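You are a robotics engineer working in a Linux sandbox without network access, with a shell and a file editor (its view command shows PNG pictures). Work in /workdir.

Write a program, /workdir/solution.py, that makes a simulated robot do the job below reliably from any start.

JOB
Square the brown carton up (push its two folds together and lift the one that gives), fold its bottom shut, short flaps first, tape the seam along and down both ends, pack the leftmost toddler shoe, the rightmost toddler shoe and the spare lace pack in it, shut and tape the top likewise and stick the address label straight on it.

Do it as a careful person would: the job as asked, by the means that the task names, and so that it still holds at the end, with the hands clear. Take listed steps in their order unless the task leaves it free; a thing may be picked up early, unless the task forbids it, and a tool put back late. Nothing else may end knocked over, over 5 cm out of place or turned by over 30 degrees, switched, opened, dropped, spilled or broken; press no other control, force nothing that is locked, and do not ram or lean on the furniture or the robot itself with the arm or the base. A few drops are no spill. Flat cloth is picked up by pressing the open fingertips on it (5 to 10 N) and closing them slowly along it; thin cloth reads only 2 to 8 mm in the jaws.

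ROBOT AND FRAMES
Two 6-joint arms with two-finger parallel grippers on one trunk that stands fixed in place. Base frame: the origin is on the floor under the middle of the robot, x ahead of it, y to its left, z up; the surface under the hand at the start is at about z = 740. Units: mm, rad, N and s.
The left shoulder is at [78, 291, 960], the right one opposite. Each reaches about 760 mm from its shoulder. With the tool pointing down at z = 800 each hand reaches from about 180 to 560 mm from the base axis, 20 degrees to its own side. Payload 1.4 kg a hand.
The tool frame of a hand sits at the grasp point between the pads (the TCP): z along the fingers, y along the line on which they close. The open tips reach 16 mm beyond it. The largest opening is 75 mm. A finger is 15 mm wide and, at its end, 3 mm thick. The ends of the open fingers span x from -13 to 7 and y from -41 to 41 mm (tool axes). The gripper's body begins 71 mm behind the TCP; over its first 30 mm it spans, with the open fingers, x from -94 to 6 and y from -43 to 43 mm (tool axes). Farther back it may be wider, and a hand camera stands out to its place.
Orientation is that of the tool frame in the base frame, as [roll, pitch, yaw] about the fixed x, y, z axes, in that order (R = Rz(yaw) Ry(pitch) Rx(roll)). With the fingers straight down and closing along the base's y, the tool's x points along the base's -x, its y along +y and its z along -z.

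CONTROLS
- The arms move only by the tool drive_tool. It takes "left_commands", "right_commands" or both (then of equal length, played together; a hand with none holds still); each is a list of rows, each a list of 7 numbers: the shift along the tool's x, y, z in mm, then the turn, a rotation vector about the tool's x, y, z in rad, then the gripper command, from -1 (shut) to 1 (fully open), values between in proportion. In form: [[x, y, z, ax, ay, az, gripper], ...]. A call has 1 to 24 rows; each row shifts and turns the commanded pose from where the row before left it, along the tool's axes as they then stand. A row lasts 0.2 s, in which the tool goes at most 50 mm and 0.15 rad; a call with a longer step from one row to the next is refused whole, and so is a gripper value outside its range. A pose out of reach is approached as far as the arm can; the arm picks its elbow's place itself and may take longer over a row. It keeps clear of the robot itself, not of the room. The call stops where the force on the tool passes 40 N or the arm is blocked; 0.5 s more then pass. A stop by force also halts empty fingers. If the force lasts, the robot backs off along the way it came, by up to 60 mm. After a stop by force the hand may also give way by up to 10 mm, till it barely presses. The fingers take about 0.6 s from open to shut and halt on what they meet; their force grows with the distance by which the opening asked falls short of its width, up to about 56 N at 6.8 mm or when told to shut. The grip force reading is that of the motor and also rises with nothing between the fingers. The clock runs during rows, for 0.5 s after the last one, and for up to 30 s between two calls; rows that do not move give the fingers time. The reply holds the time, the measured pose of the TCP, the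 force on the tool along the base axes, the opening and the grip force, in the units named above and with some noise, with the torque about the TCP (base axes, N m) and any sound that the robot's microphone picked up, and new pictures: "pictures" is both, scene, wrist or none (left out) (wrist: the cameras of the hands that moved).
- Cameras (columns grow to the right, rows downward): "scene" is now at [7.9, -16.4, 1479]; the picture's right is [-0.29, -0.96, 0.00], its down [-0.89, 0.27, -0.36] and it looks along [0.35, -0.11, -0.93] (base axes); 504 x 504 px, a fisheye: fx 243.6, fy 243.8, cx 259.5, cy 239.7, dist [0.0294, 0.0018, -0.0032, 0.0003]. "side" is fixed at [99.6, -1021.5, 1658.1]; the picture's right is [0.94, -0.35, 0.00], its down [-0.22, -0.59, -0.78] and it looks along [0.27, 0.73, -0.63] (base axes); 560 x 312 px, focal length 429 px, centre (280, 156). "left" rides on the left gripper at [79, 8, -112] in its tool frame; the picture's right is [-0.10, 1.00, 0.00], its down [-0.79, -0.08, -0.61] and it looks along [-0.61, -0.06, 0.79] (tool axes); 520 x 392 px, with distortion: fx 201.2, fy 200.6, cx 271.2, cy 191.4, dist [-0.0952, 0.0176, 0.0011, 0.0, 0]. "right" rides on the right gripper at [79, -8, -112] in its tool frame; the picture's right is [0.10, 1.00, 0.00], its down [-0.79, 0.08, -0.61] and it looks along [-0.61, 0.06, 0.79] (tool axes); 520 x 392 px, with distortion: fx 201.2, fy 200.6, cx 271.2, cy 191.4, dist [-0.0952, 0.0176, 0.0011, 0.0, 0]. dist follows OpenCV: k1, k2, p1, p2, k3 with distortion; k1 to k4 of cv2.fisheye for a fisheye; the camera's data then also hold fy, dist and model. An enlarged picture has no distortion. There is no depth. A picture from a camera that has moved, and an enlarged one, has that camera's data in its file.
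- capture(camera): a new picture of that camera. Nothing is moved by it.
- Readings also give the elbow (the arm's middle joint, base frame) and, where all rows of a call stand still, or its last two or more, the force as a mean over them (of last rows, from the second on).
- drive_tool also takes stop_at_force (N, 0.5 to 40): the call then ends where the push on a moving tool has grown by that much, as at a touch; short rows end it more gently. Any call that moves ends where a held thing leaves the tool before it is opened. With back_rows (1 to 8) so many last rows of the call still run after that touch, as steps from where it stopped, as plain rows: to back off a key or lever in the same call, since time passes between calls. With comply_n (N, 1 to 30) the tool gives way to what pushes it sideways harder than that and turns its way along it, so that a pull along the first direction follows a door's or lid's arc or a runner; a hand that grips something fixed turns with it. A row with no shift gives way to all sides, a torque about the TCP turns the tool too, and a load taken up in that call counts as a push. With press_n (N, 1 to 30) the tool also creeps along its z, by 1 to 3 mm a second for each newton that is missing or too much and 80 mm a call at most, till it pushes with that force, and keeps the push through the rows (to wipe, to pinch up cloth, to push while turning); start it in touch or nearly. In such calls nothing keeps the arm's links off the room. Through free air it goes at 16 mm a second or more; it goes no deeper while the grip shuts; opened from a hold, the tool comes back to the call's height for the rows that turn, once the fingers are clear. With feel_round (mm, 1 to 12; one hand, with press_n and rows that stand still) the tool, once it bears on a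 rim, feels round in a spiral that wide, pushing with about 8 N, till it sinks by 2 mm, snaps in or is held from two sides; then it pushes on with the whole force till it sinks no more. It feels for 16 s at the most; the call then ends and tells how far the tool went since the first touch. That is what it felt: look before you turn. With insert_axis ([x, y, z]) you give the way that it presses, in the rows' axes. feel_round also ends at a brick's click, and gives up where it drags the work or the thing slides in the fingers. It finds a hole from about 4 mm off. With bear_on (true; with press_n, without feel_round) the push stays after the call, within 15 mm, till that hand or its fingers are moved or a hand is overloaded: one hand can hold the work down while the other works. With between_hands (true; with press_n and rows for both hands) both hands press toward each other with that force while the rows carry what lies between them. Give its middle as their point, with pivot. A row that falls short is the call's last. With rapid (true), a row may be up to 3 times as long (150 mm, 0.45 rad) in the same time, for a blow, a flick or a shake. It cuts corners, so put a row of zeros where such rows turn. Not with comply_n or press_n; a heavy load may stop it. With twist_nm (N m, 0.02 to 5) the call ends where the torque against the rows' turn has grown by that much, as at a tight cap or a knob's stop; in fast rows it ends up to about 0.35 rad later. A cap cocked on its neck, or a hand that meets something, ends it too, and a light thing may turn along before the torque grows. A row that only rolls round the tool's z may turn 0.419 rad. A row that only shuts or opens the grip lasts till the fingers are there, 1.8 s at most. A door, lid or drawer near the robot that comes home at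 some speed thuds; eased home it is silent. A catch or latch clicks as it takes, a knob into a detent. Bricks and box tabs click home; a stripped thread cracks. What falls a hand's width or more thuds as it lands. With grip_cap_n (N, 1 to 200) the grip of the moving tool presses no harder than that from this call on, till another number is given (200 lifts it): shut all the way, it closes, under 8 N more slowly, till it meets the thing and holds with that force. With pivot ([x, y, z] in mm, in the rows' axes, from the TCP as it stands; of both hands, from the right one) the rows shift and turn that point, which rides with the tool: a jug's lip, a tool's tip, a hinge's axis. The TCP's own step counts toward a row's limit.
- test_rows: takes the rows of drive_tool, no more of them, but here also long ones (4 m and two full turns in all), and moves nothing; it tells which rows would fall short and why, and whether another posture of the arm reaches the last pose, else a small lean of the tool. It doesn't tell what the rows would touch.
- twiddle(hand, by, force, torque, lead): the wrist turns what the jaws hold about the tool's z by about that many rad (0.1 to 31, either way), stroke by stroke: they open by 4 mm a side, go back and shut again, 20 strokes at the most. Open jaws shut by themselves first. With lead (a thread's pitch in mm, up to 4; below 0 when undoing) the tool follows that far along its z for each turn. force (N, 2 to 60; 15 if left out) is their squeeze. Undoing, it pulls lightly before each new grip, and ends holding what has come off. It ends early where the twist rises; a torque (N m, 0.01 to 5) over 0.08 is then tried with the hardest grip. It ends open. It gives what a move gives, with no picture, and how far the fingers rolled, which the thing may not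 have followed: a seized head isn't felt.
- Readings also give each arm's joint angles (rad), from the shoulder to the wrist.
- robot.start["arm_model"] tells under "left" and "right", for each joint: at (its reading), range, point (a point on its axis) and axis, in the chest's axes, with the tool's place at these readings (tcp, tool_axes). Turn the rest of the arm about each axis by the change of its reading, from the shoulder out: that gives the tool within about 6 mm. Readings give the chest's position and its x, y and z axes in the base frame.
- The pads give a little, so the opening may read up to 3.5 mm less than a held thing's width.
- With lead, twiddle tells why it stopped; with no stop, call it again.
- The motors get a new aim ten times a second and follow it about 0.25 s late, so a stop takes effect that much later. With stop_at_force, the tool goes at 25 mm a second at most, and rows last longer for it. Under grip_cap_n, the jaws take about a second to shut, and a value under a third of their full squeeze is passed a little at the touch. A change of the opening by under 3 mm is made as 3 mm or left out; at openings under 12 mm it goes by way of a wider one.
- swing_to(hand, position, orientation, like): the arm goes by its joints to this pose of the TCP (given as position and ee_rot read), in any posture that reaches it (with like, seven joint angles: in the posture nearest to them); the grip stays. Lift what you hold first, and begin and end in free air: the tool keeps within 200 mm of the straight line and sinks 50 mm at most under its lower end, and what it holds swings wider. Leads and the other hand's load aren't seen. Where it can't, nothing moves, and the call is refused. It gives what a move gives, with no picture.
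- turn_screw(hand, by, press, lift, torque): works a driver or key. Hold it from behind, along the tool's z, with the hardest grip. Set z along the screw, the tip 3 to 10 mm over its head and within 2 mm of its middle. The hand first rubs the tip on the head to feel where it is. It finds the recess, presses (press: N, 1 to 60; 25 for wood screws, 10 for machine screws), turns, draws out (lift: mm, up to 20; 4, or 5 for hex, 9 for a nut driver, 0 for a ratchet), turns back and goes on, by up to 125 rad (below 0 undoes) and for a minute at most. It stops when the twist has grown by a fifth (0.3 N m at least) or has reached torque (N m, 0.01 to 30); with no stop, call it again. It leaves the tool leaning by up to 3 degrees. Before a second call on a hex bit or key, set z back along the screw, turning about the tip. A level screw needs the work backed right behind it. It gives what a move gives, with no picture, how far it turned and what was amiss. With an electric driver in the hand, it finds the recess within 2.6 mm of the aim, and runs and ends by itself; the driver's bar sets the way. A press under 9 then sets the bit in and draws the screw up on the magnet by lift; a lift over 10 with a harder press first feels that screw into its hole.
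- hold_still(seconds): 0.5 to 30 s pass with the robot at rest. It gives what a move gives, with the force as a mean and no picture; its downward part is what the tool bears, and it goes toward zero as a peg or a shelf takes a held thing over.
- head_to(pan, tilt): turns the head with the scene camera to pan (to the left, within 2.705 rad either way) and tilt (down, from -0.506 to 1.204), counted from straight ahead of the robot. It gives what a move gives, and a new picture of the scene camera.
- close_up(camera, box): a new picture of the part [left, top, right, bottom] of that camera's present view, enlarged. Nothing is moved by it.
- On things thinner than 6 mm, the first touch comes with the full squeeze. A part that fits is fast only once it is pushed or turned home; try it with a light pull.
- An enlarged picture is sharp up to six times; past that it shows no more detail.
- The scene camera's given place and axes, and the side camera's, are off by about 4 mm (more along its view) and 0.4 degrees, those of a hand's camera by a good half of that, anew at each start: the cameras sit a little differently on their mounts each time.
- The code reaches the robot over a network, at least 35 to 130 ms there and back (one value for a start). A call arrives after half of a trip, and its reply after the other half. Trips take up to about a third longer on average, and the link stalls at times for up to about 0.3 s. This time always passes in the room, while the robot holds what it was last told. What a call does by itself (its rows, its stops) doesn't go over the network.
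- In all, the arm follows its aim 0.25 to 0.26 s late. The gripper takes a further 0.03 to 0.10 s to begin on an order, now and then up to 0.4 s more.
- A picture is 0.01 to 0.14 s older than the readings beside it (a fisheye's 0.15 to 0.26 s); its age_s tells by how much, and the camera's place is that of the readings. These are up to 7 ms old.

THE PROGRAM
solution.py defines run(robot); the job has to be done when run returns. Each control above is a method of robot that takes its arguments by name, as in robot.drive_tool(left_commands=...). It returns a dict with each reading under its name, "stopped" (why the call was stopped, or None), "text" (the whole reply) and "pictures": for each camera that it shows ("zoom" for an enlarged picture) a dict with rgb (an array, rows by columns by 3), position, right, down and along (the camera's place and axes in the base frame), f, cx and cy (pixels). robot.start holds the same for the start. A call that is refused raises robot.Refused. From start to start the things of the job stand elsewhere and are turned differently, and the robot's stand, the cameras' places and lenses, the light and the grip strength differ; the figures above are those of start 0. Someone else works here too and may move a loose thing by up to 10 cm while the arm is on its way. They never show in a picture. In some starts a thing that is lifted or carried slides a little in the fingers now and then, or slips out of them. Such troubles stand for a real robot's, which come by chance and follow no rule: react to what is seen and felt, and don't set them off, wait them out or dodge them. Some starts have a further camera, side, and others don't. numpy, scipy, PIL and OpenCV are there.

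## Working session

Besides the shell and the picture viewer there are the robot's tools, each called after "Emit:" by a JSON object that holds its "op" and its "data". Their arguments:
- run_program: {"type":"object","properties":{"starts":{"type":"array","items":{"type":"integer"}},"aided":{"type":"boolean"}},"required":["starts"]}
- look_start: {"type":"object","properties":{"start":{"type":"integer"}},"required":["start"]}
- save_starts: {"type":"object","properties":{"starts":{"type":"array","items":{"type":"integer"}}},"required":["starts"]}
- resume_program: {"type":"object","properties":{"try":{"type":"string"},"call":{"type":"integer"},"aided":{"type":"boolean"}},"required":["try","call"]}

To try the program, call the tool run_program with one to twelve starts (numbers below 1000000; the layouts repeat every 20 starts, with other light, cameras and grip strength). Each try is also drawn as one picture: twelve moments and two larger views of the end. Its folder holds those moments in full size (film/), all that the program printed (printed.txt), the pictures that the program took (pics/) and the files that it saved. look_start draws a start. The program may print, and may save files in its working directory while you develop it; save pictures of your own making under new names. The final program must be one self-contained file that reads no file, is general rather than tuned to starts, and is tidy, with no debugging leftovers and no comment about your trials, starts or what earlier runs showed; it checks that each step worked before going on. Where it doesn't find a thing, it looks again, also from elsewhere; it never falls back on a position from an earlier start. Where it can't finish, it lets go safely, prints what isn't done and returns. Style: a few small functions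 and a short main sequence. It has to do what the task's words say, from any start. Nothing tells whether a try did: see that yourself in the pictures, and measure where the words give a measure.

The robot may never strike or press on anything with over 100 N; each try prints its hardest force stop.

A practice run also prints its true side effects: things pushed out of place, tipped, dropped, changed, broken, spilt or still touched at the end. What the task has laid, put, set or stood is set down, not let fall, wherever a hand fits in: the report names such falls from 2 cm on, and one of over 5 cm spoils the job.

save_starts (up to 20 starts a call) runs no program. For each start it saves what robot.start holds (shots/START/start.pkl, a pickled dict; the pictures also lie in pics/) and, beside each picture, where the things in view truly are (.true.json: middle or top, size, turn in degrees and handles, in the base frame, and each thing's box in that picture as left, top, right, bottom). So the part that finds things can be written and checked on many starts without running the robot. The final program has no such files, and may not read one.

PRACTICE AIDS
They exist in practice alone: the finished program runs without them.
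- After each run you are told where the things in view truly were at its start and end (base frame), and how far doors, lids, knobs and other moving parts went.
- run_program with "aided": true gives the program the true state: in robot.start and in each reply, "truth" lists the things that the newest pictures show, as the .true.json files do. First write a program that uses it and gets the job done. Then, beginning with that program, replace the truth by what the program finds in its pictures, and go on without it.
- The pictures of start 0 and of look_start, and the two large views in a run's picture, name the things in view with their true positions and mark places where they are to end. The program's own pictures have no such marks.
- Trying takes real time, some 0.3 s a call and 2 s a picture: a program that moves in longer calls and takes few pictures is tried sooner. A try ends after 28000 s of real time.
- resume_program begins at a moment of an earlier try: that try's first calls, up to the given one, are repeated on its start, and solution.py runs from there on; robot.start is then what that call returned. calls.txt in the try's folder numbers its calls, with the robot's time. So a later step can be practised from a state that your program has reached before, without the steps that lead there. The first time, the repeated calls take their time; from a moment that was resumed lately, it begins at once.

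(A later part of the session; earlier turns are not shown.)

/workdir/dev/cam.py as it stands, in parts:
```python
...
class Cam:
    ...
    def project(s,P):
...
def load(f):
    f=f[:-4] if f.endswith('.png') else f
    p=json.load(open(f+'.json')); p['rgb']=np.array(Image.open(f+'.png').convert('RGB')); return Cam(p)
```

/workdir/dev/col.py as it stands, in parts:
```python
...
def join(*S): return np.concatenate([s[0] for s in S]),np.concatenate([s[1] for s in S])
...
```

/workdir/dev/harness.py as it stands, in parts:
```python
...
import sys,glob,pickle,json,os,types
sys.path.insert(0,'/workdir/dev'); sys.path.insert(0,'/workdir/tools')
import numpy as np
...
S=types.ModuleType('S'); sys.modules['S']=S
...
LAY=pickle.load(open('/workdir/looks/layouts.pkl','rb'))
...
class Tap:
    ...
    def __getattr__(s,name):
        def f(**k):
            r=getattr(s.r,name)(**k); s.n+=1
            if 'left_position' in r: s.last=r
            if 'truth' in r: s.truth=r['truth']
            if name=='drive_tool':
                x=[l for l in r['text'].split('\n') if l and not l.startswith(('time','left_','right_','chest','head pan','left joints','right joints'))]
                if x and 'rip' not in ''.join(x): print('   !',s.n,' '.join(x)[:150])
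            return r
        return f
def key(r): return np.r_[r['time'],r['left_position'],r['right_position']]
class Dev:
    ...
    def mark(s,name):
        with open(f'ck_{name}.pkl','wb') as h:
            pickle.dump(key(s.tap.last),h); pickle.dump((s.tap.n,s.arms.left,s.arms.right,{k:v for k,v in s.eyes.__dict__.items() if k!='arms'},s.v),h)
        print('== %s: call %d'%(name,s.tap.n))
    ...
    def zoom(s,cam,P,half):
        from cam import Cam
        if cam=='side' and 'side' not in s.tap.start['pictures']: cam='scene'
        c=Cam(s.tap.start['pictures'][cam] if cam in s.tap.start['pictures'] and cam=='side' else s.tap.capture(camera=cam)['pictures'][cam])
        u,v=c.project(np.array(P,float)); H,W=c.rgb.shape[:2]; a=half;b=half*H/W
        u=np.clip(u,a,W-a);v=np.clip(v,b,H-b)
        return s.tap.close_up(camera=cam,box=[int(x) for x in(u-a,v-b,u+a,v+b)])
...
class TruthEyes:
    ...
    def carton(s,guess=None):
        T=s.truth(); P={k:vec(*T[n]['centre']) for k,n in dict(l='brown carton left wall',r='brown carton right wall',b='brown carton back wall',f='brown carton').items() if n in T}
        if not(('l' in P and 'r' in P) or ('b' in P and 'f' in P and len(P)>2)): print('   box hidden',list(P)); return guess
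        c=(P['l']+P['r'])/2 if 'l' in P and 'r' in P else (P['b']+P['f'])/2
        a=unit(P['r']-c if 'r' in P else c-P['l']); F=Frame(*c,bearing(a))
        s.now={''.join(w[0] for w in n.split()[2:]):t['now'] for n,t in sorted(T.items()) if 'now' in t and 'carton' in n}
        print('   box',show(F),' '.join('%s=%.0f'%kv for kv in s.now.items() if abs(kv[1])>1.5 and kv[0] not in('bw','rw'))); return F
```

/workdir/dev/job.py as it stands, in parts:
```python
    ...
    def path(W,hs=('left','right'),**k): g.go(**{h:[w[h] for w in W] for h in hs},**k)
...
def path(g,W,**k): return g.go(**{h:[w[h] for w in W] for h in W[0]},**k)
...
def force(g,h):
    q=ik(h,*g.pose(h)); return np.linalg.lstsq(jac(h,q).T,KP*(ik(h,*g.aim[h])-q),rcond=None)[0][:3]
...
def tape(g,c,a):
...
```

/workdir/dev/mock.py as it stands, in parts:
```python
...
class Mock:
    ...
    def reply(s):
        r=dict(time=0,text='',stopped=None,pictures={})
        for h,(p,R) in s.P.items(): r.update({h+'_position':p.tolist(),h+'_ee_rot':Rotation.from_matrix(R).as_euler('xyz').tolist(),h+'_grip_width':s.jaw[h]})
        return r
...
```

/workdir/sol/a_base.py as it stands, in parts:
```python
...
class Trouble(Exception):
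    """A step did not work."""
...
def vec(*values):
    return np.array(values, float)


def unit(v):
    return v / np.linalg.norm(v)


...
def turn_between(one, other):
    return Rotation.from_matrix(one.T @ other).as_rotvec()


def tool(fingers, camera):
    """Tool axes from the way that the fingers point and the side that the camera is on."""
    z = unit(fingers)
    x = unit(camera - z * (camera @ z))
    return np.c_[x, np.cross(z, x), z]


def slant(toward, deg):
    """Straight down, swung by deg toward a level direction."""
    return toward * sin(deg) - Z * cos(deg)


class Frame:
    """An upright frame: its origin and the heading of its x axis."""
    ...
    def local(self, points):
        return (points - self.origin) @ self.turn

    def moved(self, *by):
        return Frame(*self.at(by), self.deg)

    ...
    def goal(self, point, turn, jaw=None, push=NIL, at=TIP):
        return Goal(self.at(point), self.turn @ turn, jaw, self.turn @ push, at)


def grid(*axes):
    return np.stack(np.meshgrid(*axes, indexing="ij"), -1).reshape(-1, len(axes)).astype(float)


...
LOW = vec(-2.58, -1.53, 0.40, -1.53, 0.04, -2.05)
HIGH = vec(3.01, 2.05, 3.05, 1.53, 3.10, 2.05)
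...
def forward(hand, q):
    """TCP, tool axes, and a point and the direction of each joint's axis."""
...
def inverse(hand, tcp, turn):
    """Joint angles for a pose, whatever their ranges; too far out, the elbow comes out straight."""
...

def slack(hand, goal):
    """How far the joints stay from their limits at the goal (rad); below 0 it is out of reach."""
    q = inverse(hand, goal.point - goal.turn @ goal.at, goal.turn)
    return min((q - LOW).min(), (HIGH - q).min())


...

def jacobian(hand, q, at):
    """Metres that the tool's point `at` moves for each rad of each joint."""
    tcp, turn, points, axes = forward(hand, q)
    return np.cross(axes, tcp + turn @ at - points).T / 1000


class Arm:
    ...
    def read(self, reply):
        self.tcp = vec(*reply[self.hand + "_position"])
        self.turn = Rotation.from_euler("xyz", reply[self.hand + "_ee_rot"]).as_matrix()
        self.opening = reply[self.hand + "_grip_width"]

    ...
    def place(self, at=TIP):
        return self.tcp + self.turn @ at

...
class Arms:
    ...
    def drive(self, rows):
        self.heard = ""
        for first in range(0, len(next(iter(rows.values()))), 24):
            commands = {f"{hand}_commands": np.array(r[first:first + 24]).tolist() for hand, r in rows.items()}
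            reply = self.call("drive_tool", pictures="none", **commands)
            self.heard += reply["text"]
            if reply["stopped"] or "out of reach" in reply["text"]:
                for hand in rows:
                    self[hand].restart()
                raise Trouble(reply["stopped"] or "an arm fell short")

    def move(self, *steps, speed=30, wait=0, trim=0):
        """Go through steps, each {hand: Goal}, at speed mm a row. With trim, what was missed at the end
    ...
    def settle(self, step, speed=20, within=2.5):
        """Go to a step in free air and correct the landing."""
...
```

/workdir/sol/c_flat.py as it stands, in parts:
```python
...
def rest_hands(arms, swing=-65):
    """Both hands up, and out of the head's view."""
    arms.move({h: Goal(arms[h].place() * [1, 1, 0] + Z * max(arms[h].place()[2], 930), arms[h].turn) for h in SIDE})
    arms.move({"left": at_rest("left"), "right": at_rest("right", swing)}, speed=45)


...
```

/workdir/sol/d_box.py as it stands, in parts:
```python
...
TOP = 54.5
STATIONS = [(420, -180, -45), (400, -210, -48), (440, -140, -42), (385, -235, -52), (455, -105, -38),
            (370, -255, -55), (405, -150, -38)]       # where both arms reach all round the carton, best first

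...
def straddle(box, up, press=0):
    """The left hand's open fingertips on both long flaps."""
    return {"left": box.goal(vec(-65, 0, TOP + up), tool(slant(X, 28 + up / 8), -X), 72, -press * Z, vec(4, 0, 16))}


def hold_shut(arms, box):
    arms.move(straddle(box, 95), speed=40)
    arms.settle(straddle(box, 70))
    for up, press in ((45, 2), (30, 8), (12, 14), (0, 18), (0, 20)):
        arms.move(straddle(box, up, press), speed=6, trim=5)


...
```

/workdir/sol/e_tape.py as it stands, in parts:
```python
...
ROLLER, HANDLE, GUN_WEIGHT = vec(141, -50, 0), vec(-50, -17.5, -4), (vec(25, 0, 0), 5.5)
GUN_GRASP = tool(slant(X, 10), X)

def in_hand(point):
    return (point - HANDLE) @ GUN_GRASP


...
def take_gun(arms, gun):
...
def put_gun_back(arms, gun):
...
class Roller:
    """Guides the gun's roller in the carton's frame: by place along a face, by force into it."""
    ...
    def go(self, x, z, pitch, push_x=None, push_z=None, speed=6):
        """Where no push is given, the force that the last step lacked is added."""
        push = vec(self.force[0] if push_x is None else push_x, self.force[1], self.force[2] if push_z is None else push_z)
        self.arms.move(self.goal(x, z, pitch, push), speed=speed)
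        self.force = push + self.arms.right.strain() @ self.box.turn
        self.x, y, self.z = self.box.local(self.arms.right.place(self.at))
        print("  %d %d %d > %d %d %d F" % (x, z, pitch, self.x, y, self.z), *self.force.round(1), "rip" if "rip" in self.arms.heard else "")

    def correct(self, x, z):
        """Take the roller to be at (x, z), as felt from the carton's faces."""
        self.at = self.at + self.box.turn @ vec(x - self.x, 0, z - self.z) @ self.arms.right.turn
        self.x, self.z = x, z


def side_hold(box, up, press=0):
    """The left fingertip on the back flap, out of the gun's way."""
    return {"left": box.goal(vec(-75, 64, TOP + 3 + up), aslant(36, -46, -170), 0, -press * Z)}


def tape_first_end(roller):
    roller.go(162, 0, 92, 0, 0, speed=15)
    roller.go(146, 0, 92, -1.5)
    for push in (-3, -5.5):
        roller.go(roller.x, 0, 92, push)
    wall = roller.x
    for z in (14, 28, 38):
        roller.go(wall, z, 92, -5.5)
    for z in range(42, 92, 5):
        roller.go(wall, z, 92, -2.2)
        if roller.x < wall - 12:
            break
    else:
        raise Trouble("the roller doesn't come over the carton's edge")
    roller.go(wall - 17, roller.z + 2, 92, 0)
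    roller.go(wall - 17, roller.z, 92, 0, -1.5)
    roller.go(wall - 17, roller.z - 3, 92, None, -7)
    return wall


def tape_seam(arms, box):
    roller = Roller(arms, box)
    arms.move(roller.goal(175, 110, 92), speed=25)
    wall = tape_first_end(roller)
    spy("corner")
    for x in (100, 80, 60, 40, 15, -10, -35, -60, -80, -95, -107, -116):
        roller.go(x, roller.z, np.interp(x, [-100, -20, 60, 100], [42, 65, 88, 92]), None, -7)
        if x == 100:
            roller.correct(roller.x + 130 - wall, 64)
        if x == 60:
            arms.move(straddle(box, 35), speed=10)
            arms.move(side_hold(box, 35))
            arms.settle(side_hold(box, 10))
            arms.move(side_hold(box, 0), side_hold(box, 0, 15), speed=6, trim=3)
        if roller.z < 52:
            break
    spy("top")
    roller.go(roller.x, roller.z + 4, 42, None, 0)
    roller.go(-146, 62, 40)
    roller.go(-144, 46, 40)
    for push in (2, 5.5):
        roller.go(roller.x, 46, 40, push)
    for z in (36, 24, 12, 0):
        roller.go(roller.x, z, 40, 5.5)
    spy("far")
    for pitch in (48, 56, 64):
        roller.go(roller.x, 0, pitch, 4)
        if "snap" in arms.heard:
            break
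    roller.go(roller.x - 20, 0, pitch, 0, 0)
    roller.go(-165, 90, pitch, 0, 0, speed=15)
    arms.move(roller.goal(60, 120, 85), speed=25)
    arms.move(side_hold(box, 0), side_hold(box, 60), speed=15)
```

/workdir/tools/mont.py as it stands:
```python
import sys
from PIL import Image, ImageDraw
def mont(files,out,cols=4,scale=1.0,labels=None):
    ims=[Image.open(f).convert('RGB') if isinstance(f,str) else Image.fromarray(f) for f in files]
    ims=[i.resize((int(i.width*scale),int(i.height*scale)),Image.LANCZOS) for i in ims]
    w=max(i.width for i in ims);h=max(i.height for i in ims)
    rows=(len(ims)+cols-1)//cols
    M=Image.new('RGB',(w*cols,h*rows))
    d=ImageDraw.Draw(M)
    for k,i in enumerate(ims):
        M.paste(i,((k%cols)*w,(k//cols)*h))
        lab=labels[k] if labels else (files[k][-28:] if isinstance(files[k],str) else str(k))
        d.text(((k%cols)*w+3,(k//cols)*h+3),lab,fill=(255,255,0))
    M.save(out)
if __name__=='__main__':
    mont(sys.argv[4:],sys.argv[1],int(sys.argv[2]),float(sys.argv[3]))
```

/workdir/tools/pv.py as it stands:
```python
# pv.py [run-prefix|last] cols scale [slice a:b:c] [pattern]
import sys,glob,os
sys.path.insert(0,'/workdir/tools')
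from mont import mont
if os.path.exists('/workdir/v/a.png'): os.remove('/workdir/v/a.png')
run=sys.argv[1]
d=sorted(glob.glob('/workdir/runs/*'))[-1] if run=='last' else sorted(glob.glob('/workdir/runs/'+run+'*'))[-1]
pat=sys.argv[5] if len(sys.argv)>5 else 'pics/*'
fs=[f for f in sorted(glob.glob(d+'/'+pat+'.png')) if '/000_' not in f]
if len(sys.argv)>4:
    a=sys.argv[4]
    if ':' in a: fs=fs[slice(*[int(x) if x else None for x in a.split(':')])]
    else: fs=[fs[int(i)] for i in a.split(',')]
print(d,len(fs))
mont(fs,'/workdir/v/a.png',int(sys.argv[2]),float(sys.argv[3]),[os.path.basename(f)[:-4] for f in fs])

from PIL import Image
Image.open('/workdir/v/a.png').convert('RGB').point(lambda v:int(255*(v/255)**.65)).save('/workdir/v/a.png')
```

```bash
cd /workdir; python3 - <<'E'
s=open('sol/a_base.py').read()
a=s.index('def slack'); b=s.index('def jacobian')
s=s[:a]+'''def mast_overlap(points):
    """By how much the forearm and wrist come too near to the head's mast."""
    links = np.r_[np.linspace(points[2], points[3], 5), points[4:5]]
    return max(0, 101 - np.hypot(links[:, 0] + 35, links[:, 1]).min())


def posture(hand, goal):
    """Joint angles for a goal; near a limit the tool leans about its point as little as needed."""
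    q, low, high = inverse(hand, goal.point - goal.turn @ goal.at, goal.turn), LOW + 0.07, HIGH - 0.07
    if (q > low).all() and (q < high).all() and not mast_overlap(forward(hand, q)[2]):
        return q

    def miss(q):
        tcp, turn, points, _ = forward(hand, q)
        return np.r_[tcp + turn @ goal.at - goal.point, 15 * turn_between(goal.turn, turn), mast_overlap(points) / 3]
    fit = least_squares(miss, np.clip(q, low + 0.05, high - 0.05), bounds=(low, high), xtol=1e-5)
    if np.linalg.norm(fit.fun[:3]) > 8:
        raise Trouble(f"the {hand} hand can't reach {goal.point.round()}")
    return fit.x


def lean(hand, goal):
    """By how many degrees the tool has to lean to get to a goal."""
    try:
        return np.degrees(np.linalg.norm(turn_between(goal.turn, forward(hand, posture(hand, goal))[1])))
    except Trouble:
        return 180


'''+s[b:]
s=s.replace('''self.heard += reply["text"]''','''self.heard += reply["text"].partition("heard:")[2]''')
open('sol/a_base.py','w').write(s)
s=open('dev/harness.py').read()
s=s.replace("def key(r)",'''def slack(hand, goal):
    q = inverse(hand, goal.point - goal.turn @ goal.at, goal.turn)
    return min((q - LOW).min(), (HIGH - q).min())
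def key(r)''').replace("'rip' not in ''.join(x)","x!=['heard: rip']")
open('dev/harness.py','w').write(s)
s=open('sol/d_box.py').read()
a=s.index('STATIONS = '); b=s.index('# where both arms')
s=s[:a]+'''STATIONS = [(430, -180, -48), (445, -140, -45), (410, -210, -51), (455, -105, -41), (390, -235, -55),
            (375, -255, -58), (415, -150, -48)]       '''+s[b:]
open('sol/d_box.py','w').write(s)
s=open('sol/e_tape.py').read()
s=s.replace("tool(slant(X, 10), X)","tool(slant(X, 5), X)").replace("[42, 65, 88, 92]","[32, 62, 88, 92]").replace(", 42, None, 0)",", 30, None, 0)").replace("46, 40","46, 28").replace("62, 40","62, 28").replace("z, 40, 5.5","z, 28, 5.5").replace("(48, 56, 64)","(40, 48, 56, 64)")
s=s.replace('''"rip" if "rip" in self.arms.heard else "")''','''self.arms.heard.split("\\n")[0], truly(self))''')
open('sol/e_tape.py','w').write(s)
E
cat >> dev/harness.py <<'E'
def truly(r):
    T={t['name']:t for t in r.arms.robot.capture(camera='scene').get('truth',[])}; g=T.get('red tape gun')
    if not g: return ''
    c,h=vec(*g['centre']),vec(*g['handles'][0]); A=r.arms.right; G=A.turn@GUN_GRASP.T; u=unit(h-c); v=unit(np.cross(G[:,2],u)); u0=unit(vec(-93.3,-17.4,0)); p=c+u*(ROLLER@u0)+v*(ROLLER@np.cross(Z,u0))
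    e=np.degrees(np.cross(G@u0,u))@G
    return '| true %d %d %d dh %d %d %d rot %.1f %.1f'%(*r.box.local(p).round(),*((h-A.place(in_hand(vec(-93.3,-17.4,0))))@G).round(),e[1],e[2])
S.truly=lambda r:''
E
cat > solution.py <<'E'
import sys; sys.path.insert(0,'/workdir/dev')
from harness import *
def run(robot):
    d=Dev(robot); arms,eyes=d.arms,d.eyes
    def spy(tag):
        eyes.carton()
        if tag in('far','end'): d.zoom('scene',box.origin+50*Z,70); d.tap.capture(camera='left')
    S.spy=spy; S.truly=truly
    box=eyes.carton()
    g=LAY[eyes.k]['gun'][0]; gun=Frame(*g[:2],769,g[2])
    take_gun(arms,gun); d.mark('gun')
    hold_shut(arms,box); box=eyes.carton(box); d.mark('hold')
    tape_seam(arms,box); d.mark('taped')
    put_gun_back(arms,gun); rest_hands(arms); spy('end'); d.mark('back')
E
```

```text
(no output)
```

Emit:
{"op": "resume_program", "data": {"try": "063_start8", "call": 181, "aided": true}}

```text
start 8: the program crashed; ended at 366 s after 113 calls; force stops 0; side effects: shoe carton back bottom is still touched; parcel gun is still touched; picture: runs/065_start8/film.png
truly, at the start (base frame, mm): toddler shoe middle [606.0, -82.0, 771.0], turned -146.0 degrees; brown carton inside top [330.0, -186.0, 828.0], turned -149.0 degrees; toddler shoe middle [529.0, -128.0, 771.0], turned -152.0 degrees; spare lace pack middle [454.0, -3.0, 754.0], turned -85.0 degrees; address label middle [647.0, -244.0, 815.0], turned -149.0 degrees; brown carton back wall middle [208.0, -313.0, 752.0], turned to 178.0 degrees (shut 90.0, open 0.0); brown carton left wall middle [383.0, -206.0, 749.0], turned to 2.0 degrees (shut 90.0, open 0.0); brown carton front top flap middle [402.0, -304.0, 742.0], turned to 0.0 degrees (shut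 90.0, open 0.0); brown carton front bottom flap middle [304.0, -144.0, 742.0], turned to 0.0 degrees (shut 90.0, open 0.0); brown carton back top flap middle [257.0, -393.0, 752.0], turned to 0.0 degrees (shut 90.0, open 0.0); brown carton back bottom flap middle [160.0, -233.0, 752.0], turned to 0.0 degrees (shut 90.0, open 0.0); brown carton left top flap middle [430.0, -283.0, 749.0], turned to 0.0 degrees (shut 90.0, open 0.0); brown carton left bottom flap middle [337.0, -129.0, 749.0], turned to 0.0 degrees (shut 90.0, open 0.0); label feeder middle [660.0, -266.0, 777.0], turned -149.0 degrees; carton leaflet middle [504.0, -634.0, 873.0], turned -149.0 degrees; red tape gun middle [59.0, -609.0, 769.0], turned 31.0 degrees
truly, at the end (base frame, mm): brown carton middle [309.0, -267.0, 876.0], turned -57.0 degrees; toddler shoe middle [606.0, -82.0, 771.0], turned -146.0 degrees; brown carton inside top [382.0, -219.0, 921.0], turned -57.0 degrees; toddler shoe middle [529.0, -128.0, 771.0], turned -152.0 degrees; spare lace pack middle [454.0, -3.0, 754.0], turned -85.0 degrees; address label middle [647.0, -244.0, 815.0], turned -149.0 degrees; red tape gun middle [280.0, -41.0, 1038.0], turned -47.0 degrees; brown carton left bottom flap middle [339.0, -157.0, 922.0], turned to 91.7 degrees (shut 90.0, open 0.0); brown carton back bottom flap middle [422.0, -201.0, 927.0], turned to 90.3 degrees (shut 90.0, open 0.0); brown carton left wall middle [317.0, -120.0, 876.0], turned to 87.7 degrees (shut 90.0, open 0.0); brown carton back wall middle [458.0, -177.0, 876.0], turned to 92.3 degrees (shut 90.0, open 0.0); brown carton front bottom flap middle [346.0, -243.0, 927.0], turned to 90.2 degrees (shut 90.0, open 0.0); brown carton right bottom flap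 middle [428.0, -287.0, 922.0], turned to 91.9 degrees (shut 90.0, open 0.0); brown carton left top flap middle [317.0, -120.0, 787.0], turned to 0.0 degrees (shut 90.0, open 0.0); brown carton back top flap middle [458.0, -177.0, 783.0], turned to -0.5 degrees (shut 90.0, open 0.0); brown carton right wall middle [451.0, -324.0, 876.0], turned to 87.7 degrees (shut 90.0, open 0.0)
truly, parts that move: brown carton back wall turns from 90 (shut) to 0 (open) degrees: 178 at the start, 92.2 to 178 on the way, 92.3 at the end; brown carton left wall turns from 90 (shut) to 0 (open) degrees: 2 at the start, 2 to 87.8 on the way, 87.7 at the end; brown carton front top flap turns from 90 (shut) to 0 (open) degrees: 0 at the start, -1.1 to 6 on the way, 2.5 at the end; brown carton front bottom flap turns from 90 (shut) to 0 (open) degrees: 0 at the start, 0 to 90.3 on the way, 90.2 at the end; brown carton back top flap turns from 90 (shut) to 0 (open) degrees: 0 at the start, -1.7 to 1.8 on the way, -0.5 at the end; brown carton back bottom flap turns from 90 (shut) to 0 (open) degrees: 0 at the start, 0 to 90.3 on the way, 90.3 at the end; brown carton left top flap turns from 90 (shut) to 0 (open) degrees: 0 at the start, 0 to 0 on the way, 0 at the end; brown carton left bottom flap turns from 90 (shut) to 0 (open) degrees: 0 at the start, 0 to 99 on the way, 91.7 at the end
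 -80 68 39 > -80 -2 64 F -0.8 -0.2 -6.8  rip | true -65 7 64 dh -2 -2 1 rot 2.4 -3.1
  -95 64 33 > -94 0 63 F -1.2 -0.7 -6.3  | true -78 10 65 dh -2 -4 -1 rot 2.5 -2.3
  -107 63 32 > -106 0 62 F -1.5 -0.9 -6.6  rip | true -90 10 65 dh -3 -5 -1 rot 2.5 -2.3
  -116 62 32 > -115 0 61 F -1.6 -1.1 -6.8  | true -99 10 65 dh -3 -4 -1 rot 2.3 -2.3
   box (381,-222,876,-57) bbf=90 fbf=90 ftf=3 lbf=90 lw=88 rbf=92
  -115 65 30 > -119 1 66 F -0.5 -0.2 -0.7  | true -105 14 68 dh -3 -7 0 rot 3.0 -2.2
  -146 62 28 > -147 1 60 F -1.1 -1.2 0.0  | true -132 15 63 dh -4 -7 -1 rot 3.1 -2.0
  -144 46 28 > -148 2 51 F 0.5 0.2 -2.3  | true -135 18 55 dh -4 -6 -1 rot 3.6 -2.4
  -148 46 28 > -146 2 50 F 1.2 -1.3 -2.8  | true -135 18 55 dh -6 -6 0 rot 3.7 -2.4
  -146 46 28 > -141 0 51 F 4.9 -1.8 -3.8  | true -131 16 58 dh -8 -5 0 rot 3.9 -2.2
  -141 36 28 > -138 1 52 F 7.0 -0.1 -8.6  | true -128 19 60 dh -9 -5 0 rot 4.3 -1.8
  -138 24 28 > -134 6 50 F 6.3 -0.0 -15.2  | true -124 21 61 dh -9 -6 -2 rot 3.1 -1.3
  -134 12 28 > -142 15 36 F 6.5 -1.4 -20.8  | true -124 25 60 dh -11 -10 -5 rot 1.0 3.6
  -142 0 28 > -146 13 23 F 5.5 -3.8 -25.7  | true -125 26 59 dh -13 -10 -6 rot 1.0 6.4
   box (382,-223,876,-57) bbf=90 fbf=90 ftf=2 lbf=92 lw=88 rbf=92
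  -146 0 40 > -156 13 20 F 5.6 -3.0 -30.9  | true -125 27 60 dh -15 0 -4 rot 1.3 6.4
  -156 0 48 > -164 13 19 F 4.3 -3.9 -34.4  | true -125 27 61 dh -16 4 -3 rot 1.0 7.0
   ! 294 stops so far: 1 stopped in row 10 (right hand): the arm was blocked; the commanded pose is now the measured one
Traceback (most recent call last):
  File "solution.py", line 13, in run
    tape_seam(arms,box); d.mark('taped')
    ~~~~~~~~~^^^^^^^^^^
  File "/workdir/sol/e_tape.py", line 114, in tape_seam
    roller.go(roller.x, 0, pitch, 4)
    ~~~~~~~~~^^^^^^^^^^^^^^^^^^^^^^^
  File "/workdir/sol/e_tape.py", line 52, in go
    self.arms.move(self.goal(x, z, pitch, push), speed=speed)
    ~~~~~~~~~~~~~~^^^^^^^^^^^^^^^^^^^^^^^^^^^^^^^^^^^^^^^^^^^
  File "/workdir/sol/a_base.py", line 291, in move
    self.drive(rows)
    ~~~~~~~~~~^^^^^^
  File "/workdir/sol/a_base.py", line 267, in drive
    raise Trouble(reply["stopped"] or "an arm fell short")
S.Trouble: stopped in row 10 (right hand): the arm was blocked; the commanded pose is now the measured one
```

```bash
cd /workdir; grep " > " runs/065_start8/printed.txt | head -24
```

```text
  162 0 92 > 170 3 10 F -0.2 0.6 -2.2  | true 147 10 27 dh -8 13 5 rot 2.9 -9.0
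  146 0 92 > 157 0 -1 F -2.3 0.3 -1.2  | true 137 7 14 dh -8 14 5 rot 2.9 -8.7
  157 0 92 > 156 0 -1 F -3.0 0.1 -0.8  | true 136 6 17 dh -10 14 4 rot 2.6 -8.8
  156 0 92 > 154 0 -1 F -5.4 -0.1 -0.4  rip | true 136 6 17 dh -11 15 5 rot 2.7 -8.5
  154 14 92 > 153 0 12 F -5.5 -0.8 0.3  | true 136 7 30 dh -10 15 6 rot 3.0 -8.2
  154 28 92 > 153 0 27 F -5.5 -1.3 0.7  rip | true 136 7 45 dh -10 15 5 rot 3.0 -8.2
  154 38 92 > 149 0 42 F -5.1 -0.9 -0.6  rip | true 133 7 61 dh -10 15 6 rot 3.0 -8.2
  154 42 92 > 151 0 44 F -2.0 -1.1 -1.1  | true 133 7 62 dh -9 15 6 rot 3.0 -8.6
  154 47 92 > 151 -1 45 F -2.1 -1.0 -0.9  | true 131 4 63 dh -9 15 5 rot 2.4 -9.0
  154 52 92 > 147 -3 50 F -1.9 0.1 -1.1  | true 129 4 68 dh -9 14 5 rot 2.9 -8.2
  154 57 92 > 135 -3 51 F -1.1 -0.3 -0.0  | true 115 1 70 dh -9 15 5 rot 2.2 -9.1
  137 53 92 > 146 3 57 F -0.4 -0.9 -0.4  | true 123 7 74 dh -8 14 5 rot 2.2 -9.1
  137 57 92 > 143 0 54 F -0.5 -1.5 -0.2  | true 121 7 71 dh -8 13 5 rot 2.9 -9.0
  137 51 92 > 131 -4 44 F -0.4 -0.9 -5.8  | true 111 1 64 dh -11 13 5 rot 2.4 -8.6
  100 44 92 > 98 -1 46 F -0.4 0.6 -8.1  rip | true 76 5 66 dh -10 13 4 rot 2.6 -8.9
  80 64 90 > 75 0 64 F -0.0 0.4 -7.2  | true 77 4 65 dh -9 13 4 rot 2.0 -8.9
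  60 64 88 > 69 0 66 F -0.8 1.5 -7.5  | true 72 6 65 dh -8 13 4 rot 2.3 -8.7
  40 66 81 > 41 3 68 F -0.7 -0.2 -6.5  rip | true 44 9 66 dh -6 10 4 rot 2.2 -8.2
  15 68 73 > 15 0 70 F -0.6 0.8 -7.9  rip | true 19 4 65 dh -4 8 3 rot 1.7 -7.9
  -10 70 65 > -11 2 72 F -0.5 0.3 -6.8  rip, rip | true -3 3 65 dh -1 6 2 rot 0.5 -6.6
  -35 72 56 > -34 0 71 F -0.6 0.5 -7.1  | true -21 2 65 dh -1 2 1 rot 1.0 -4.9
  -60 71 47 > -60 0 68 F -1.3 -1.2 -5.5  rip, rip | true -47 7 65 dh -1 0 1 rot 1.8 -4.2
  -80 68 39 > -80 -2 64 F -0.8 -0.2 -6.8  rip | true -65 7 64 dh -2 -2 1 rot 2.4 -3.1
  -95 64 33 > -94 0 63 F -1.2 -0.7 -6.3  | true -78 10 65 dh -2 -4 -1 rot 2.5 -2.3
```

```bash
cd /workdir
python3 - <<'E'
import sys; sys.path.insert(0,'/workdir/dev')
from harness import *
from cam import *
ims=[]
for k in (3,10):
  L=pickle.load(open(f'/workdir/looks/{k}.pkl','rb')); g=LAY[k]['gun'][0]; F=Frame(*g[:2],769,g[2])
  c=Cam(L['zg']['pictures']['zoom'])
  G=grid(np.arange(80,-80,-.5),np.arange(-40,180,.5),[25])[:,[1,0,2]]
  uv=c.project(F.at(G)).astype('f4').reshape(320,440,2); im=cv2.remap(c.rgb,uv[...,0],uv[...,1],cv2.INTER_CUBIC); im=(255*(im/255)**.6).astype('u1')
  for p in((141,-50),(130,-25),(35,10)): cv2.circle(im,(int((p[0]+40)*2),int((80-p[1])*2)),2,(0,255,0),-1)
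  ims.append(im)
Image.fromarray(np.hstack(ims)).save('v/a.png')
E
```

```text
(no output)
```

View /workdir/v/a.png

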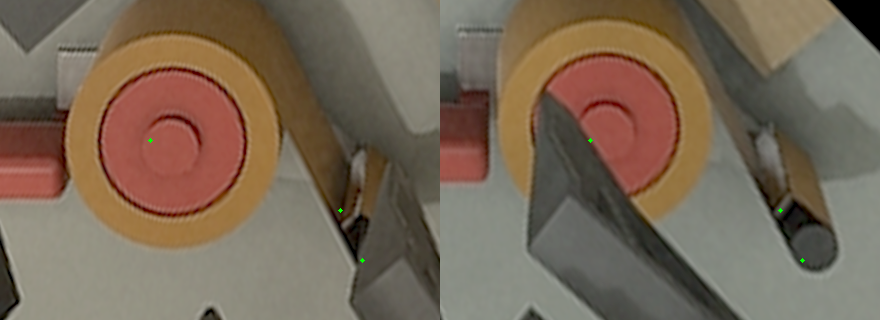

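```bash
cd /workdir; python3 - <<'E'
s=open('sol/e_tape.py').read()
a=s.index('def tape_first_end')
s=s[:a]+'''def tape_first_end(roller):
    """Press the tape on the right end wall, roll up it and over the edge."""
    roller.go(168, -12, 92, 0, 0, speed=15)
    roller.go(146, -12, 92, -1.5)
    for push in (-3, -5.5):
        roller.go(roller.x, -12, 92, push)
    wall = roller.x
    for z in (4, 20, 32):
        roller.go(wall, z, 92, -5.5)
    for z in range(38, 100, 5):
        roller.go(wall, z, 92, -2.2)
        if roller.x < wall - 12:
            break
    else:
        raise Trouble("the roller doesn't come over the carton's edge")
    roller.go(wall - 17, roller.z + 2, 92, 0)
    roller.go(wall - 17, roller.z, 92, 0, -1.5)
    roller.go(wall - 17, roller.z - 3, 92, None, -7)
    roller.go(wall - 40, roller.z, 92, None, -7)
    roller.correct(roller.x + 135 - wall, 65)


def roll_to(roller, x):
    roller.go(x, roller.z, np.interp(x, [-100, -20, 60, 100], [26, 60, 88, 92]), None, -7)


def tape_far_end(roller):
    """Roll on till the roller drops over the edge, then down the left end wall, and tip the blade into the tape."""
    top = roller.z
    for x in range(-104, -180, -7):
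        roll_to(roller, x)
        if roller.z < top - 12:
            break
    roller.go(roller.x - 6, top - 24, 26, 0, 0)
    roller.go(roller.x, top - 27, 26)
    roller.go(roller.x, top - 27, 26, 2)
    for down in (27, 40, 53, 66, 78):
        roller.go(roller.x, top - down, 26, 5.5)
        if roller.force[2] < -9:
            raise Trouble("the gun catches on the carton's edge")
    spy("far")
    for pitch in range(38, 80, 7):
        roller.go(roller.x, top - down, pitch, 5)
        if "snap" in roller.arms.heard:
            break
    roller.go(roller.x - 20, top - down, pitch, 0, 0)
    roller.go(roller.x - 10, top + 25, pitch, 0, 0, speed=15)


def tape_seam(arms, box):
    roller = Roller(arms, box)
    arms.move(roller.goal(175, 110, 92), speed=25)
    tape_first_end(roller)
    for x in (80, 60):
        roll_to(roller, x)
    arms.move(straddle(box, 35), speed=10)
    arms.move(side_hold(box, 35))
    arms.settle(side_hold(box, 10))
    arms.move(side_hold(box, 0), side_hold(box, 0, 15), speed=6, trim=3)
    for x in (40, 15, -10, -35, -60, -80, -95):
        roll_to(roller, x)
    tape_far_end(roller)
    arms.move(roller.goal(60, 120, 85), speed=25)
    arms.move(side_hold(box, 0), side_hold(box, 60), speed=15)
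'''
open('sol/e_tape.py','w').write(s)
E
grep "==" runs/065_start8/printed.txt
cat > solution.py <<'E'
import sys; sys.path.insert(0,'/workdir/dev')
from harness import *
def run(robot):
    d=Dev(robot); arms,eyes=d.arms,d.eyes
    def spy(tag):
        eyes.carton()
        if tag in('far','end'): d.zoom('scene',box.origin+50*Z,70); d.tap.capture(camera='left')
    S.spy=spy; S.truly=lambda r:truly(r).split('dh')[0]
    box=Frame(383,-220,876,-57)
    g=LAY[eyes.k]['gun'][0]; gun=Frame(*g[:2],769,g[2])
    tape_seam(arms,box); d.mark('taped')
    put_gun_back(arms,gun); rest_hands(arms); spy('end'); d.mark('back')
E
```

```text
== gun: call 192
== hold: call 202
```

Emit:
{"op": "resume_program", "data": {"try": "065_start8", "call": 202, "aided": true}}

```text
start 8: the program ran to its end; ended at 408 s after 125 calls; force stops 0; side effects: none; picture: runs/066_start8/film.png
truly, at the start (base frame, mm): toddler shoe middle [606.0, -82.0, 771.0], turned -146.0 degrees; brown carton inside top [330.0, -186.0, 828.0], turned -149.0 degrees; toddler shoe middle [529.0, -128.0, 771.0], turned -152.0 degrees; spare lace pack middle [454.0, -3.0, 754.0], turned -85.0 degrees; address label middle [647.0, -244.0, 815.0], turned -149.0 degrees; brown carton back wall middle [208.0, -313.0, 752.0], turned to 178.0 degrees (shut 90.0, open 0.0); brown carton left wall middle [383.0, -206.0, 749.0], turned to 2.0 degrees (shut 90.0, open 0.0); brown carton front top flap middle [402.0, -304.0, 742.0], turned to 0.0 degrees (shut 90.0, open 0.0); brown carton front bottom flap middle [304.0, -144.0, 742.0], turned to 0.0 degrees (shut 90.0, open 0.0); brown carton back top flap middle [257.0, -393.0, 752.0], turned to 0.0 degrees (shut 90.0, open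 0.0); brown carton back bottom flap middle [160.0, -233.0, 752.0], turned to 0.0 degrees (shut 90.0, open 0.0); brown carton left top flap middle [430.0, -283.0, 749.0], turned to 0.0 degrees (shut 90.0, open 0.0); brown carton left bottom flap middle [337.0, -129.0, 749.0], turned to 0.0 degrees (shut 90.0, open 0.0); label feeder middle [660.0, -266.0, 777.0], turned -149.0 degrees; carton leaflet middle [504.0, -634.0, 873.0], turned -149.0 degrees; red tape gun middle [59.0, -609.0, 769.0], turned 31.0 degrees
truly, at the end (base frame, mm): brown carton middle [323.0, -276.0, 876.0], turned -52.0 degrees; toddler shoe middle [606.0, -82.0, 771.0], turned -146.0 degrees; brown carton inside top [392.0, -222.0, 921.0], turned -52.0 degrees; toddler shoe middle [529.0, -128.0, 771.0], turned -152.0 degrees; spare lace pack middle [454.0, -3.0, 754.0], turned -85.0 degrees; address label middle [647.0, -244.0, 815.0], turned -149.0 degrees; red tape gun middle [66.0, -621.0, 769.0], turned 27.0 degrees; brown carton front bottom flap middle [357.0, -249.0, 927.0], turned to 90.2 degrees (shut 90.0, open 0.0); brown carton right bottom flap middle [443.0, -286.0, 922.0], turned to 91.9 degrees (shut 90.0, open 0.0); brown carton front top flap middle [323.0, -275.0, 783.0], turned to 0.3 degrees (shut 90.0, open 0.0); brown carton right wall middle [468.0, -321.0, 876.0], turned to 87.8 degrees (shut 90.0, open 0.0); brown carton left bottom flap middle [344.0, -164.0, 923.0], turned to 90.5 degrees (shut 90.0, open 0.0); brown carton back bottom flap middle [430.0, -201.0, 927.0], turned to 90.3 degrees (shut 90.0, open 0.0); carton leaflet middle [504.0, -634.0, 873.0], turned -149.0 degrees; brown carton right top flap middle [468.0, -321.0, 787.0], turned to -0.1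 degrees (shut 90.0, open 0.0); brown carton left wall middle [319.0, -128.0, 876.0], turned to 87.8 degrees (shut 90.0, open 0.0)
truly, parts that move: brown carton back wall turns from 90 (shut) to 0 (open) degrees: 178 at the start, 92.2 to 178 on the way, 92.2 at the end; brown carton left wall turns from 90 (shut) to 0 (open) degrees: 2 at the start, 2 to 87.8 on the way, 87.8 at the end; brown carton front top flap turns from 90 (shut) to 0 (open) degrees: 0 at the start, 0 to 5.8 on the way, 0.3 at the end; brown carton front bottom flap turns from 90 (shut) to 0 (open) degrees: 0 at the start, 0 to 90.3 on the way, 90.2 at the end; brown carton back top flap turns from 90 (shut) to 0 (open) degrees: 0 at the start, -4.6 to 0.4 on the way, -1.6 at the end; brown carton back bottom flap turns from 90 (shut) to 0 (open) degrees: 0 at the start, 0 to 90.3 on the way, 90.3 at the end; brown carton left top flap turns from 90 (shut) to 0 (open) degrees: 0 at the start, 0 to 0 on the way, 0 at the end; brown carton left bottom flap turns from 90 (shut) to 0 (open) degrees: 0 at the start, 0 to 90.5 on the way, 90.5 at the end
46 F -2.1 0.4 -1.0  | true 131 4 65 
  154 53 92 > 143 0 51 F -1.4 -0.2 -0.7  | true 122 5 70 
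  154 58 92 > 136 -3 53 F -1.1 -0.5 0.1  | true 116 2 72 
  137 55 92 > 147 3 60 F -0.4 -1.0 -0.5  | true 125 9 77 
  137 60 92 > 141 0 56 F -0.4 -1.5 -0.2  | true 120 4 74 
  137 53 92 > 132 -6 44 F -0.5 -0.1 -5.6  rip | true 112 1 64 
  114 44 92 > 113 -1 46 F -0.4 1.3 -8.1  rip | true 91 5 65 
  80 65 90 > 85 1 66 F -0.7 1.0 -7.1  | true 82 7 66 
  60 66 88 > 64 2 67 F -0.9 -0.4 -6.3  | true 62 6 66 
  40 67 81 > 39 0 69 F -0.7 0.5 -8.0  rip | true 37 5 66 
   ! 249 heard: rip, rip
  15 69 72 > 15 3 73 F -0.7 -0.1 -7.0  rip, rip | true 15 7 65 
  -10 73 63 > -9 1 75 F -0.7 0.0 -7.3  rip | true -5 3 65 
  -35 75 53 > -35 0 74 F -0.9 -0.8 -6.4  rip | true -28 6 65 
  -60 74 43 > -57 -1 70 F -2.5 -2.9 -5.1  rip | true -43 7 66 
  -80 70 34 > -80 -3 67 F -1.5 -1.2 -7.1  rip | true -65 7 65 
  -95 67 28 > -93 -2 65 F -1.6 -0.9 -6.7  | true -79 12 64 
  -104 65 26 > -102 -1 65 F -1.6 -0.6 -7.0  rip | true -89 9 65 
  -111 65 26 > -110 0 65 F -1.7 -0.7 -6.9  | true -96 14 66 
  -118 65 26 > -119 1 64 F -1.9 -1.2 -6.8  | true -103 14 66 
  -125 64 26 > -128 0 64 F -1.2 -0.7 -7.2  rip | true -114 13 64 
  -132 64 26 > -134 0 63 F -0.8 -0.5 -7.1  | true -119 16 65 
  -139 63 26 > -154 3 45 F -0.2 -1.2 -2.6  | true -142 16 44 
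  -160 41 26 > -152 -6 45 F -0.1 0.1 -0.7  | true -139 9 45 
  -152 38 26 > -152 1 41 F -0.2 -0.3 -1.4  | true -142 17 41 
  -152 38 26 > -147 0 40 F 0.9 -1.2 -1.3  | true -138 14 40 
  -147 38 26 > -146 -2 40 F 6.2 0.1 -2.0  | true -138 14 41 
  -146 25 26 > -146 0 28 F 5.7 0.1 -2.7  | true -138 17 29 
  -146 12 26 > -147 0 13 F 5.4 -0.1 -2.8  | true -138 18 14 
  -147 0 26 > -146 1 0 F 5.1 -0.8 -2.7  | true -139 19 0 
  -146 -12 26 > -147 0 -11 F 5.6 -0.8 -3.0  | true -139 18 -11 
   box (381,-222,876,-57) bbf=90 fbf=90 lbf=90 lw=88 rbf=92
  -147 -12 38 > -149 3 -11 F 4.6 -2.2 -2.6  | true -137 18 -11 
  -149 -12 45 > -150 0 -13 F 5.3 -1.7 -2.6  | true -139 13 -16 
  -150 -12 52 > -143 -3 -10 F 5.2 0.4 -4.3  | true -133 8 -15 
  -143 -12 59 > -152 8 -2 F 5.8 1.4 -6.3  | true -142 15 -7 
  -152 -12 66 > -159 11 2 F 5.3 1.0 -7.9  | true -148 15 -3 
  -159 -12 73 > -166 15 7 F 5.0 -1.3 -8.4  | true -154 16 1 
  -186 -12 73 > -189 7 -5 F -0.1 -5.0 1.9  | true -174 3 -14 
  -199 90 73 > -188 -16 70 F -0.3 -5.0 3.1  | true -175 -22 63 
   ! 310 heard: snap
== taped: call 311
   box (394,-224,876,-52) bbf=90 fbf=90 lbf=90 lw=88 rbf=92
== back: call 327
```

```bash
cd /workdir; python3 tools/pv.py last 3 0.8 0:3 'pics/*[mt]'
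```

```text
/workdir/runs/066_start8 3
```

View /workdir/v/a.png

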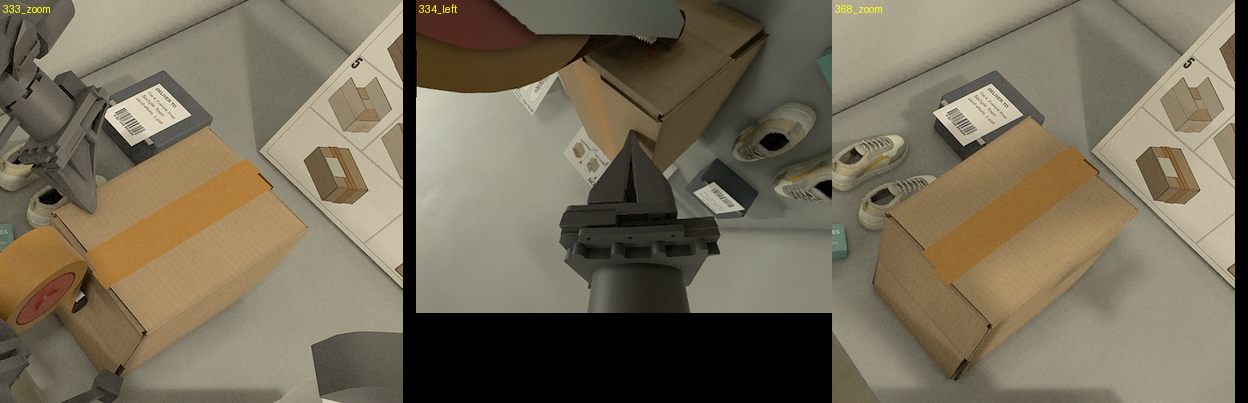

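```bash
cd /workdir; cat > solution.py <<'E'
import sys; sys.path.insert(0,'/workdir/dev')
from harness import *
def run(robot):
    d=Dev(robot); arms,eyes=d.arms,d.eyes
    box=Frame(383,-220,876,-57)
    S.print=lambda *a,**k:None
    def far(roller):
        top = roller.z
        for x in range(-104, -180, -7):
            roll_to(roller, x)
            if roller.z < top - 12: break
        roller.go(roller.x - 6, top - 24, 26, 0, 0)
        d.v=dict(top=top,r={k:v for k,v in roller.__dict__.items() if k!='arms'}); d.mark('edge')
        del S.print; S.truly=truly
        roller.box=box.moved(0,-15,0); roller.force=NIL
        roller.go(roller.x, top - 27, 26)
        roller.go(roller.x, top - 27, 26, 2)
        for down in (27, 40, 53, 66, 78):
            roller.go(roller.x, top - down, 26, 5.5)
            if down==40: d.tap.close_up(camera='left',box=[150,0,350,150]); print('lean',lean('right',arms.right.goal))
        d.zoom('scene',box.origin+50*Z,70)
        for pitch in range(38, 70, 7):
            roller.go(roller.x, top - down, pitch, 5)
            if "snap" in roller.arms.heard: break
        roller.go(roller.x-10, top - down, 30, 0,0)
        d.zoom('scene',box.origin+50*Z,70)
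        raise SystemExit
    S.tape_far_end=far
    tape_seam(arms,box)
E
```

```text
(no output)
```

Emit:
{"op": "resume_program", "data": {"try": "065_start8", "call": 202, "aided": true}}

```text
start 8: the program ran to its end; ended at 365 s after 65 calls; force stops 0; side effects: shoe carton back bottom is still touched; parcel gun is still touched; picture: runs/067_start8/film.png
truly, at the start (base frame, mm): toddler shoe middle [606.0, -82.0, 771.0], turned -146.0 degrees; brown carton inside top [330.0, -186.0, 828.0], turned -149.0 degrees; toddler shoe middle [529.0, -128.0, 771.0], turned -152.0 degrees; spare lace pack middle [454.0, -3.0, 754.0], turned -85.0 degrees; address label middle [647.0, -244.0, 815.0], turned -149.0 degrees; brown carton back wall middle [208.0, -313.0, 752.0], turned to 178.0 degrees (shut 90.0, open 0.0); brown carton left wall middle [383.0, -206.0, 749.0], turned to 2.0 degrees (shut 90.0, open 0.0); brown carton front top flap middle [402.0, -304.0, 742.0], turned to 0.0 degrees (shut 90.0, open 0.0); brown carton front bottom flap middle [304.0, -144.0, 742.0], turned to 0.0 degrees (shut 90.0, open 0.0); brown carton back top flap middle [257.0, -393.0, 752.0], turned to 0.0 degrees (shut 90.0, open 0.0); brown carton back bottom flap middle [160.0, -233.0, 752.0], turned to 0.0 degrees (shut 90.0, open 0.0); brown carton left top flap middle [430.0, -283.0, 749.0], turned to 0.0 degrees (shut 90.0, open 0.0); brown carton left bottom flap middle [337.0, -129.0, 749.0], turned to 0.0 degrees (shut 90.0, open 0.0); label feeder middle [660.0, -266.0, 777.0], turned -149.0 degrees; carton leaflet middle [504.0, -634.0, 873.0], turned -149.0 degrees; red tape gun middle [59.0, -609.0, 769.0], turned 31.0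 degrees
truly, at the end (base frame, mm): brown carton middle [363.0, -298.0, 876.0], turned -43.0 degrees; toddler shoe middle [606.0, -82.0, 771.0], turned -146.0 degrees; brown carton inside top [423.0, -235.0, 921.0], turned -43.0 degrees; toddler shoe middle [529.0, -128.0, 771.0], turned -152.0 degrees; spare lace pack middle [454.0, -3.0, 754.0], turned -85.0 degrees; address label middle [647.0, -244.0, 815.0], turned -149.0 degrees; red tape gun middle [265.0, -56.0, 983.0], turned -59.0 degrees; brown carton left bottom flap middle [364.0, -177.0, 923.0], turned to 90.5 degrees (shut 90.0, open 0.0); brown carton back bottom flap middle [448.0, -199.0, 927.0], turned to 90.3 degrees (shut 90.0, open 0.0); brown carton left wall middle [332.0, -149.0, 876.0], turned to 92.1 degrees (shut 90.0, open 0.0); brown carton back wall middle [478.0, -167.0, 876.0], turned to 87.9 degrees (shut 90.0, open 0.0); brown carton front bottom flap middle [387.0, -273.0, 953.0], turned to 53.3 degrees (shut 90.0, open 0.0); brown carton left top flap middle [332.0, -149.0, 786.0], turned to 0.0 degrees (shut 90.0, open 0.0); brown carton right bottom flap middle [477.0, -288.0, 922.0], turned to 91.9 degrees (shut 90.0, open 0.0); brown carton right wall middle [509.0, -316.0, 876.0], turned to 92.1 degrees (shut 90.0, open 0.0); brown carton front top flap middle [363.0, -298.0, 783.0], turned to 0.0 degrees (shut 90.0, open 0.0)
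truly, parts that move: brown carton back wall turns from 90 (shut) to 0 (open) degrees: 178 at the start, 87.9 to 178 on the way, 87.9 at the end; brown carton left wall turns from 90 (shut) to 0 (open) degrees: 2 at the start, 2 to 92.1 on the way, 92.1 at the end; brown carton front top flap turns from 90 (shut) to 0 (open) degrees: 0 at the start, 0 to 6.1 on the way, 0 at the end; brown carton front bottom flap turns from 90 (shut) to 0 (open) degrees: 0 at the start, 0 to 90.3 on the way, 53.3 at the end; brown carton back top flap turns from 90 (shut) to 0 (open) degrees: 0 at the start, -2.1 to 0 on the way, -2.1 at the end; brown carton back bottom flap turns from 90 (shut) to 0 (open) degrees: 0 at the start, 0 to 90.3 on the way, 90.3 at the end; brown carton left top flap turns from 90 (shut) to 0 (open) degrees: 0 at the start, 0 to 0 on the way, 0 at the end; brown carton left bottom flap turns from 90 (shut) to 0 (open) degrees: 0 at the start, 0 to 90.5 on the way, 90.5 at the end
resumed runs/065_start8/ck_hold.pkl
== edge: call 242
  -150 39 26 > -149 1 43 F -0.1 -0.5 -1.1  | true -137 27 44 dh -3 -6 2 rot 7.0 -2.0
  -149 39 26 > -147 0 42 F 1.8 -0.9 -1.9  | true -138 26 44 dh -5 -6 3 rot 7.0 -2.1
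  -147 39 26 > -138 -3 41 F 3.8 -1.8 -1.5  rip | true -130 24 43 dh -7 -5 3 rot 7.8 -2.2
  -138 26 26 > -129 -2 39 F 5.7 -1.1 -5.0  | true -122 23 43 dh -8 -6 3 rot 7.0 -2.2
lean 1.980424717550169e-14
  -129 13 26 > -129 7 36 F 7.3 -0.5 -11.4  | true -122 25 42 dh -9 -6 -1 rot 4.3 -1.6
  -129 0 26 > -128 -7 -27 F 1.3 -3.8 -1.4  rip | true -120 2 -27 dh -7 -4 -3 rot 1.6 -3.0
  -128 -11 26 > -117 -13 -22 F 3.9 -2.4 2.7  | true -112 0 -22 dh -10 -3 -4 rot 2.4 -3.3
  -117 -11 38 > -109 -4 -10 F 4.7 -1.6 2.2  | true -106 1 -15 dh -8 -3 -3 rot 0.8 -4.6
   ! 262 heard: snap
  -109 -11 45 > -108 0 -6 F 6.0 0.6 -0.1  snap | true -105 0 -12 dh -6 -1 -4 rot -1.3 -5.1
  -118 -11 30 > -118 3 -7 F -1.0 -1.2 -0.4  | true -109 1 -10 dh -5 -5 -7 rot -2.4 -3.3
```

```bash
cd /workdir; python3 tools/pv.py last 3 0.8 0:3 'pics/*[mt]'
```

```text
/workdir/runs/067_start8 3
```

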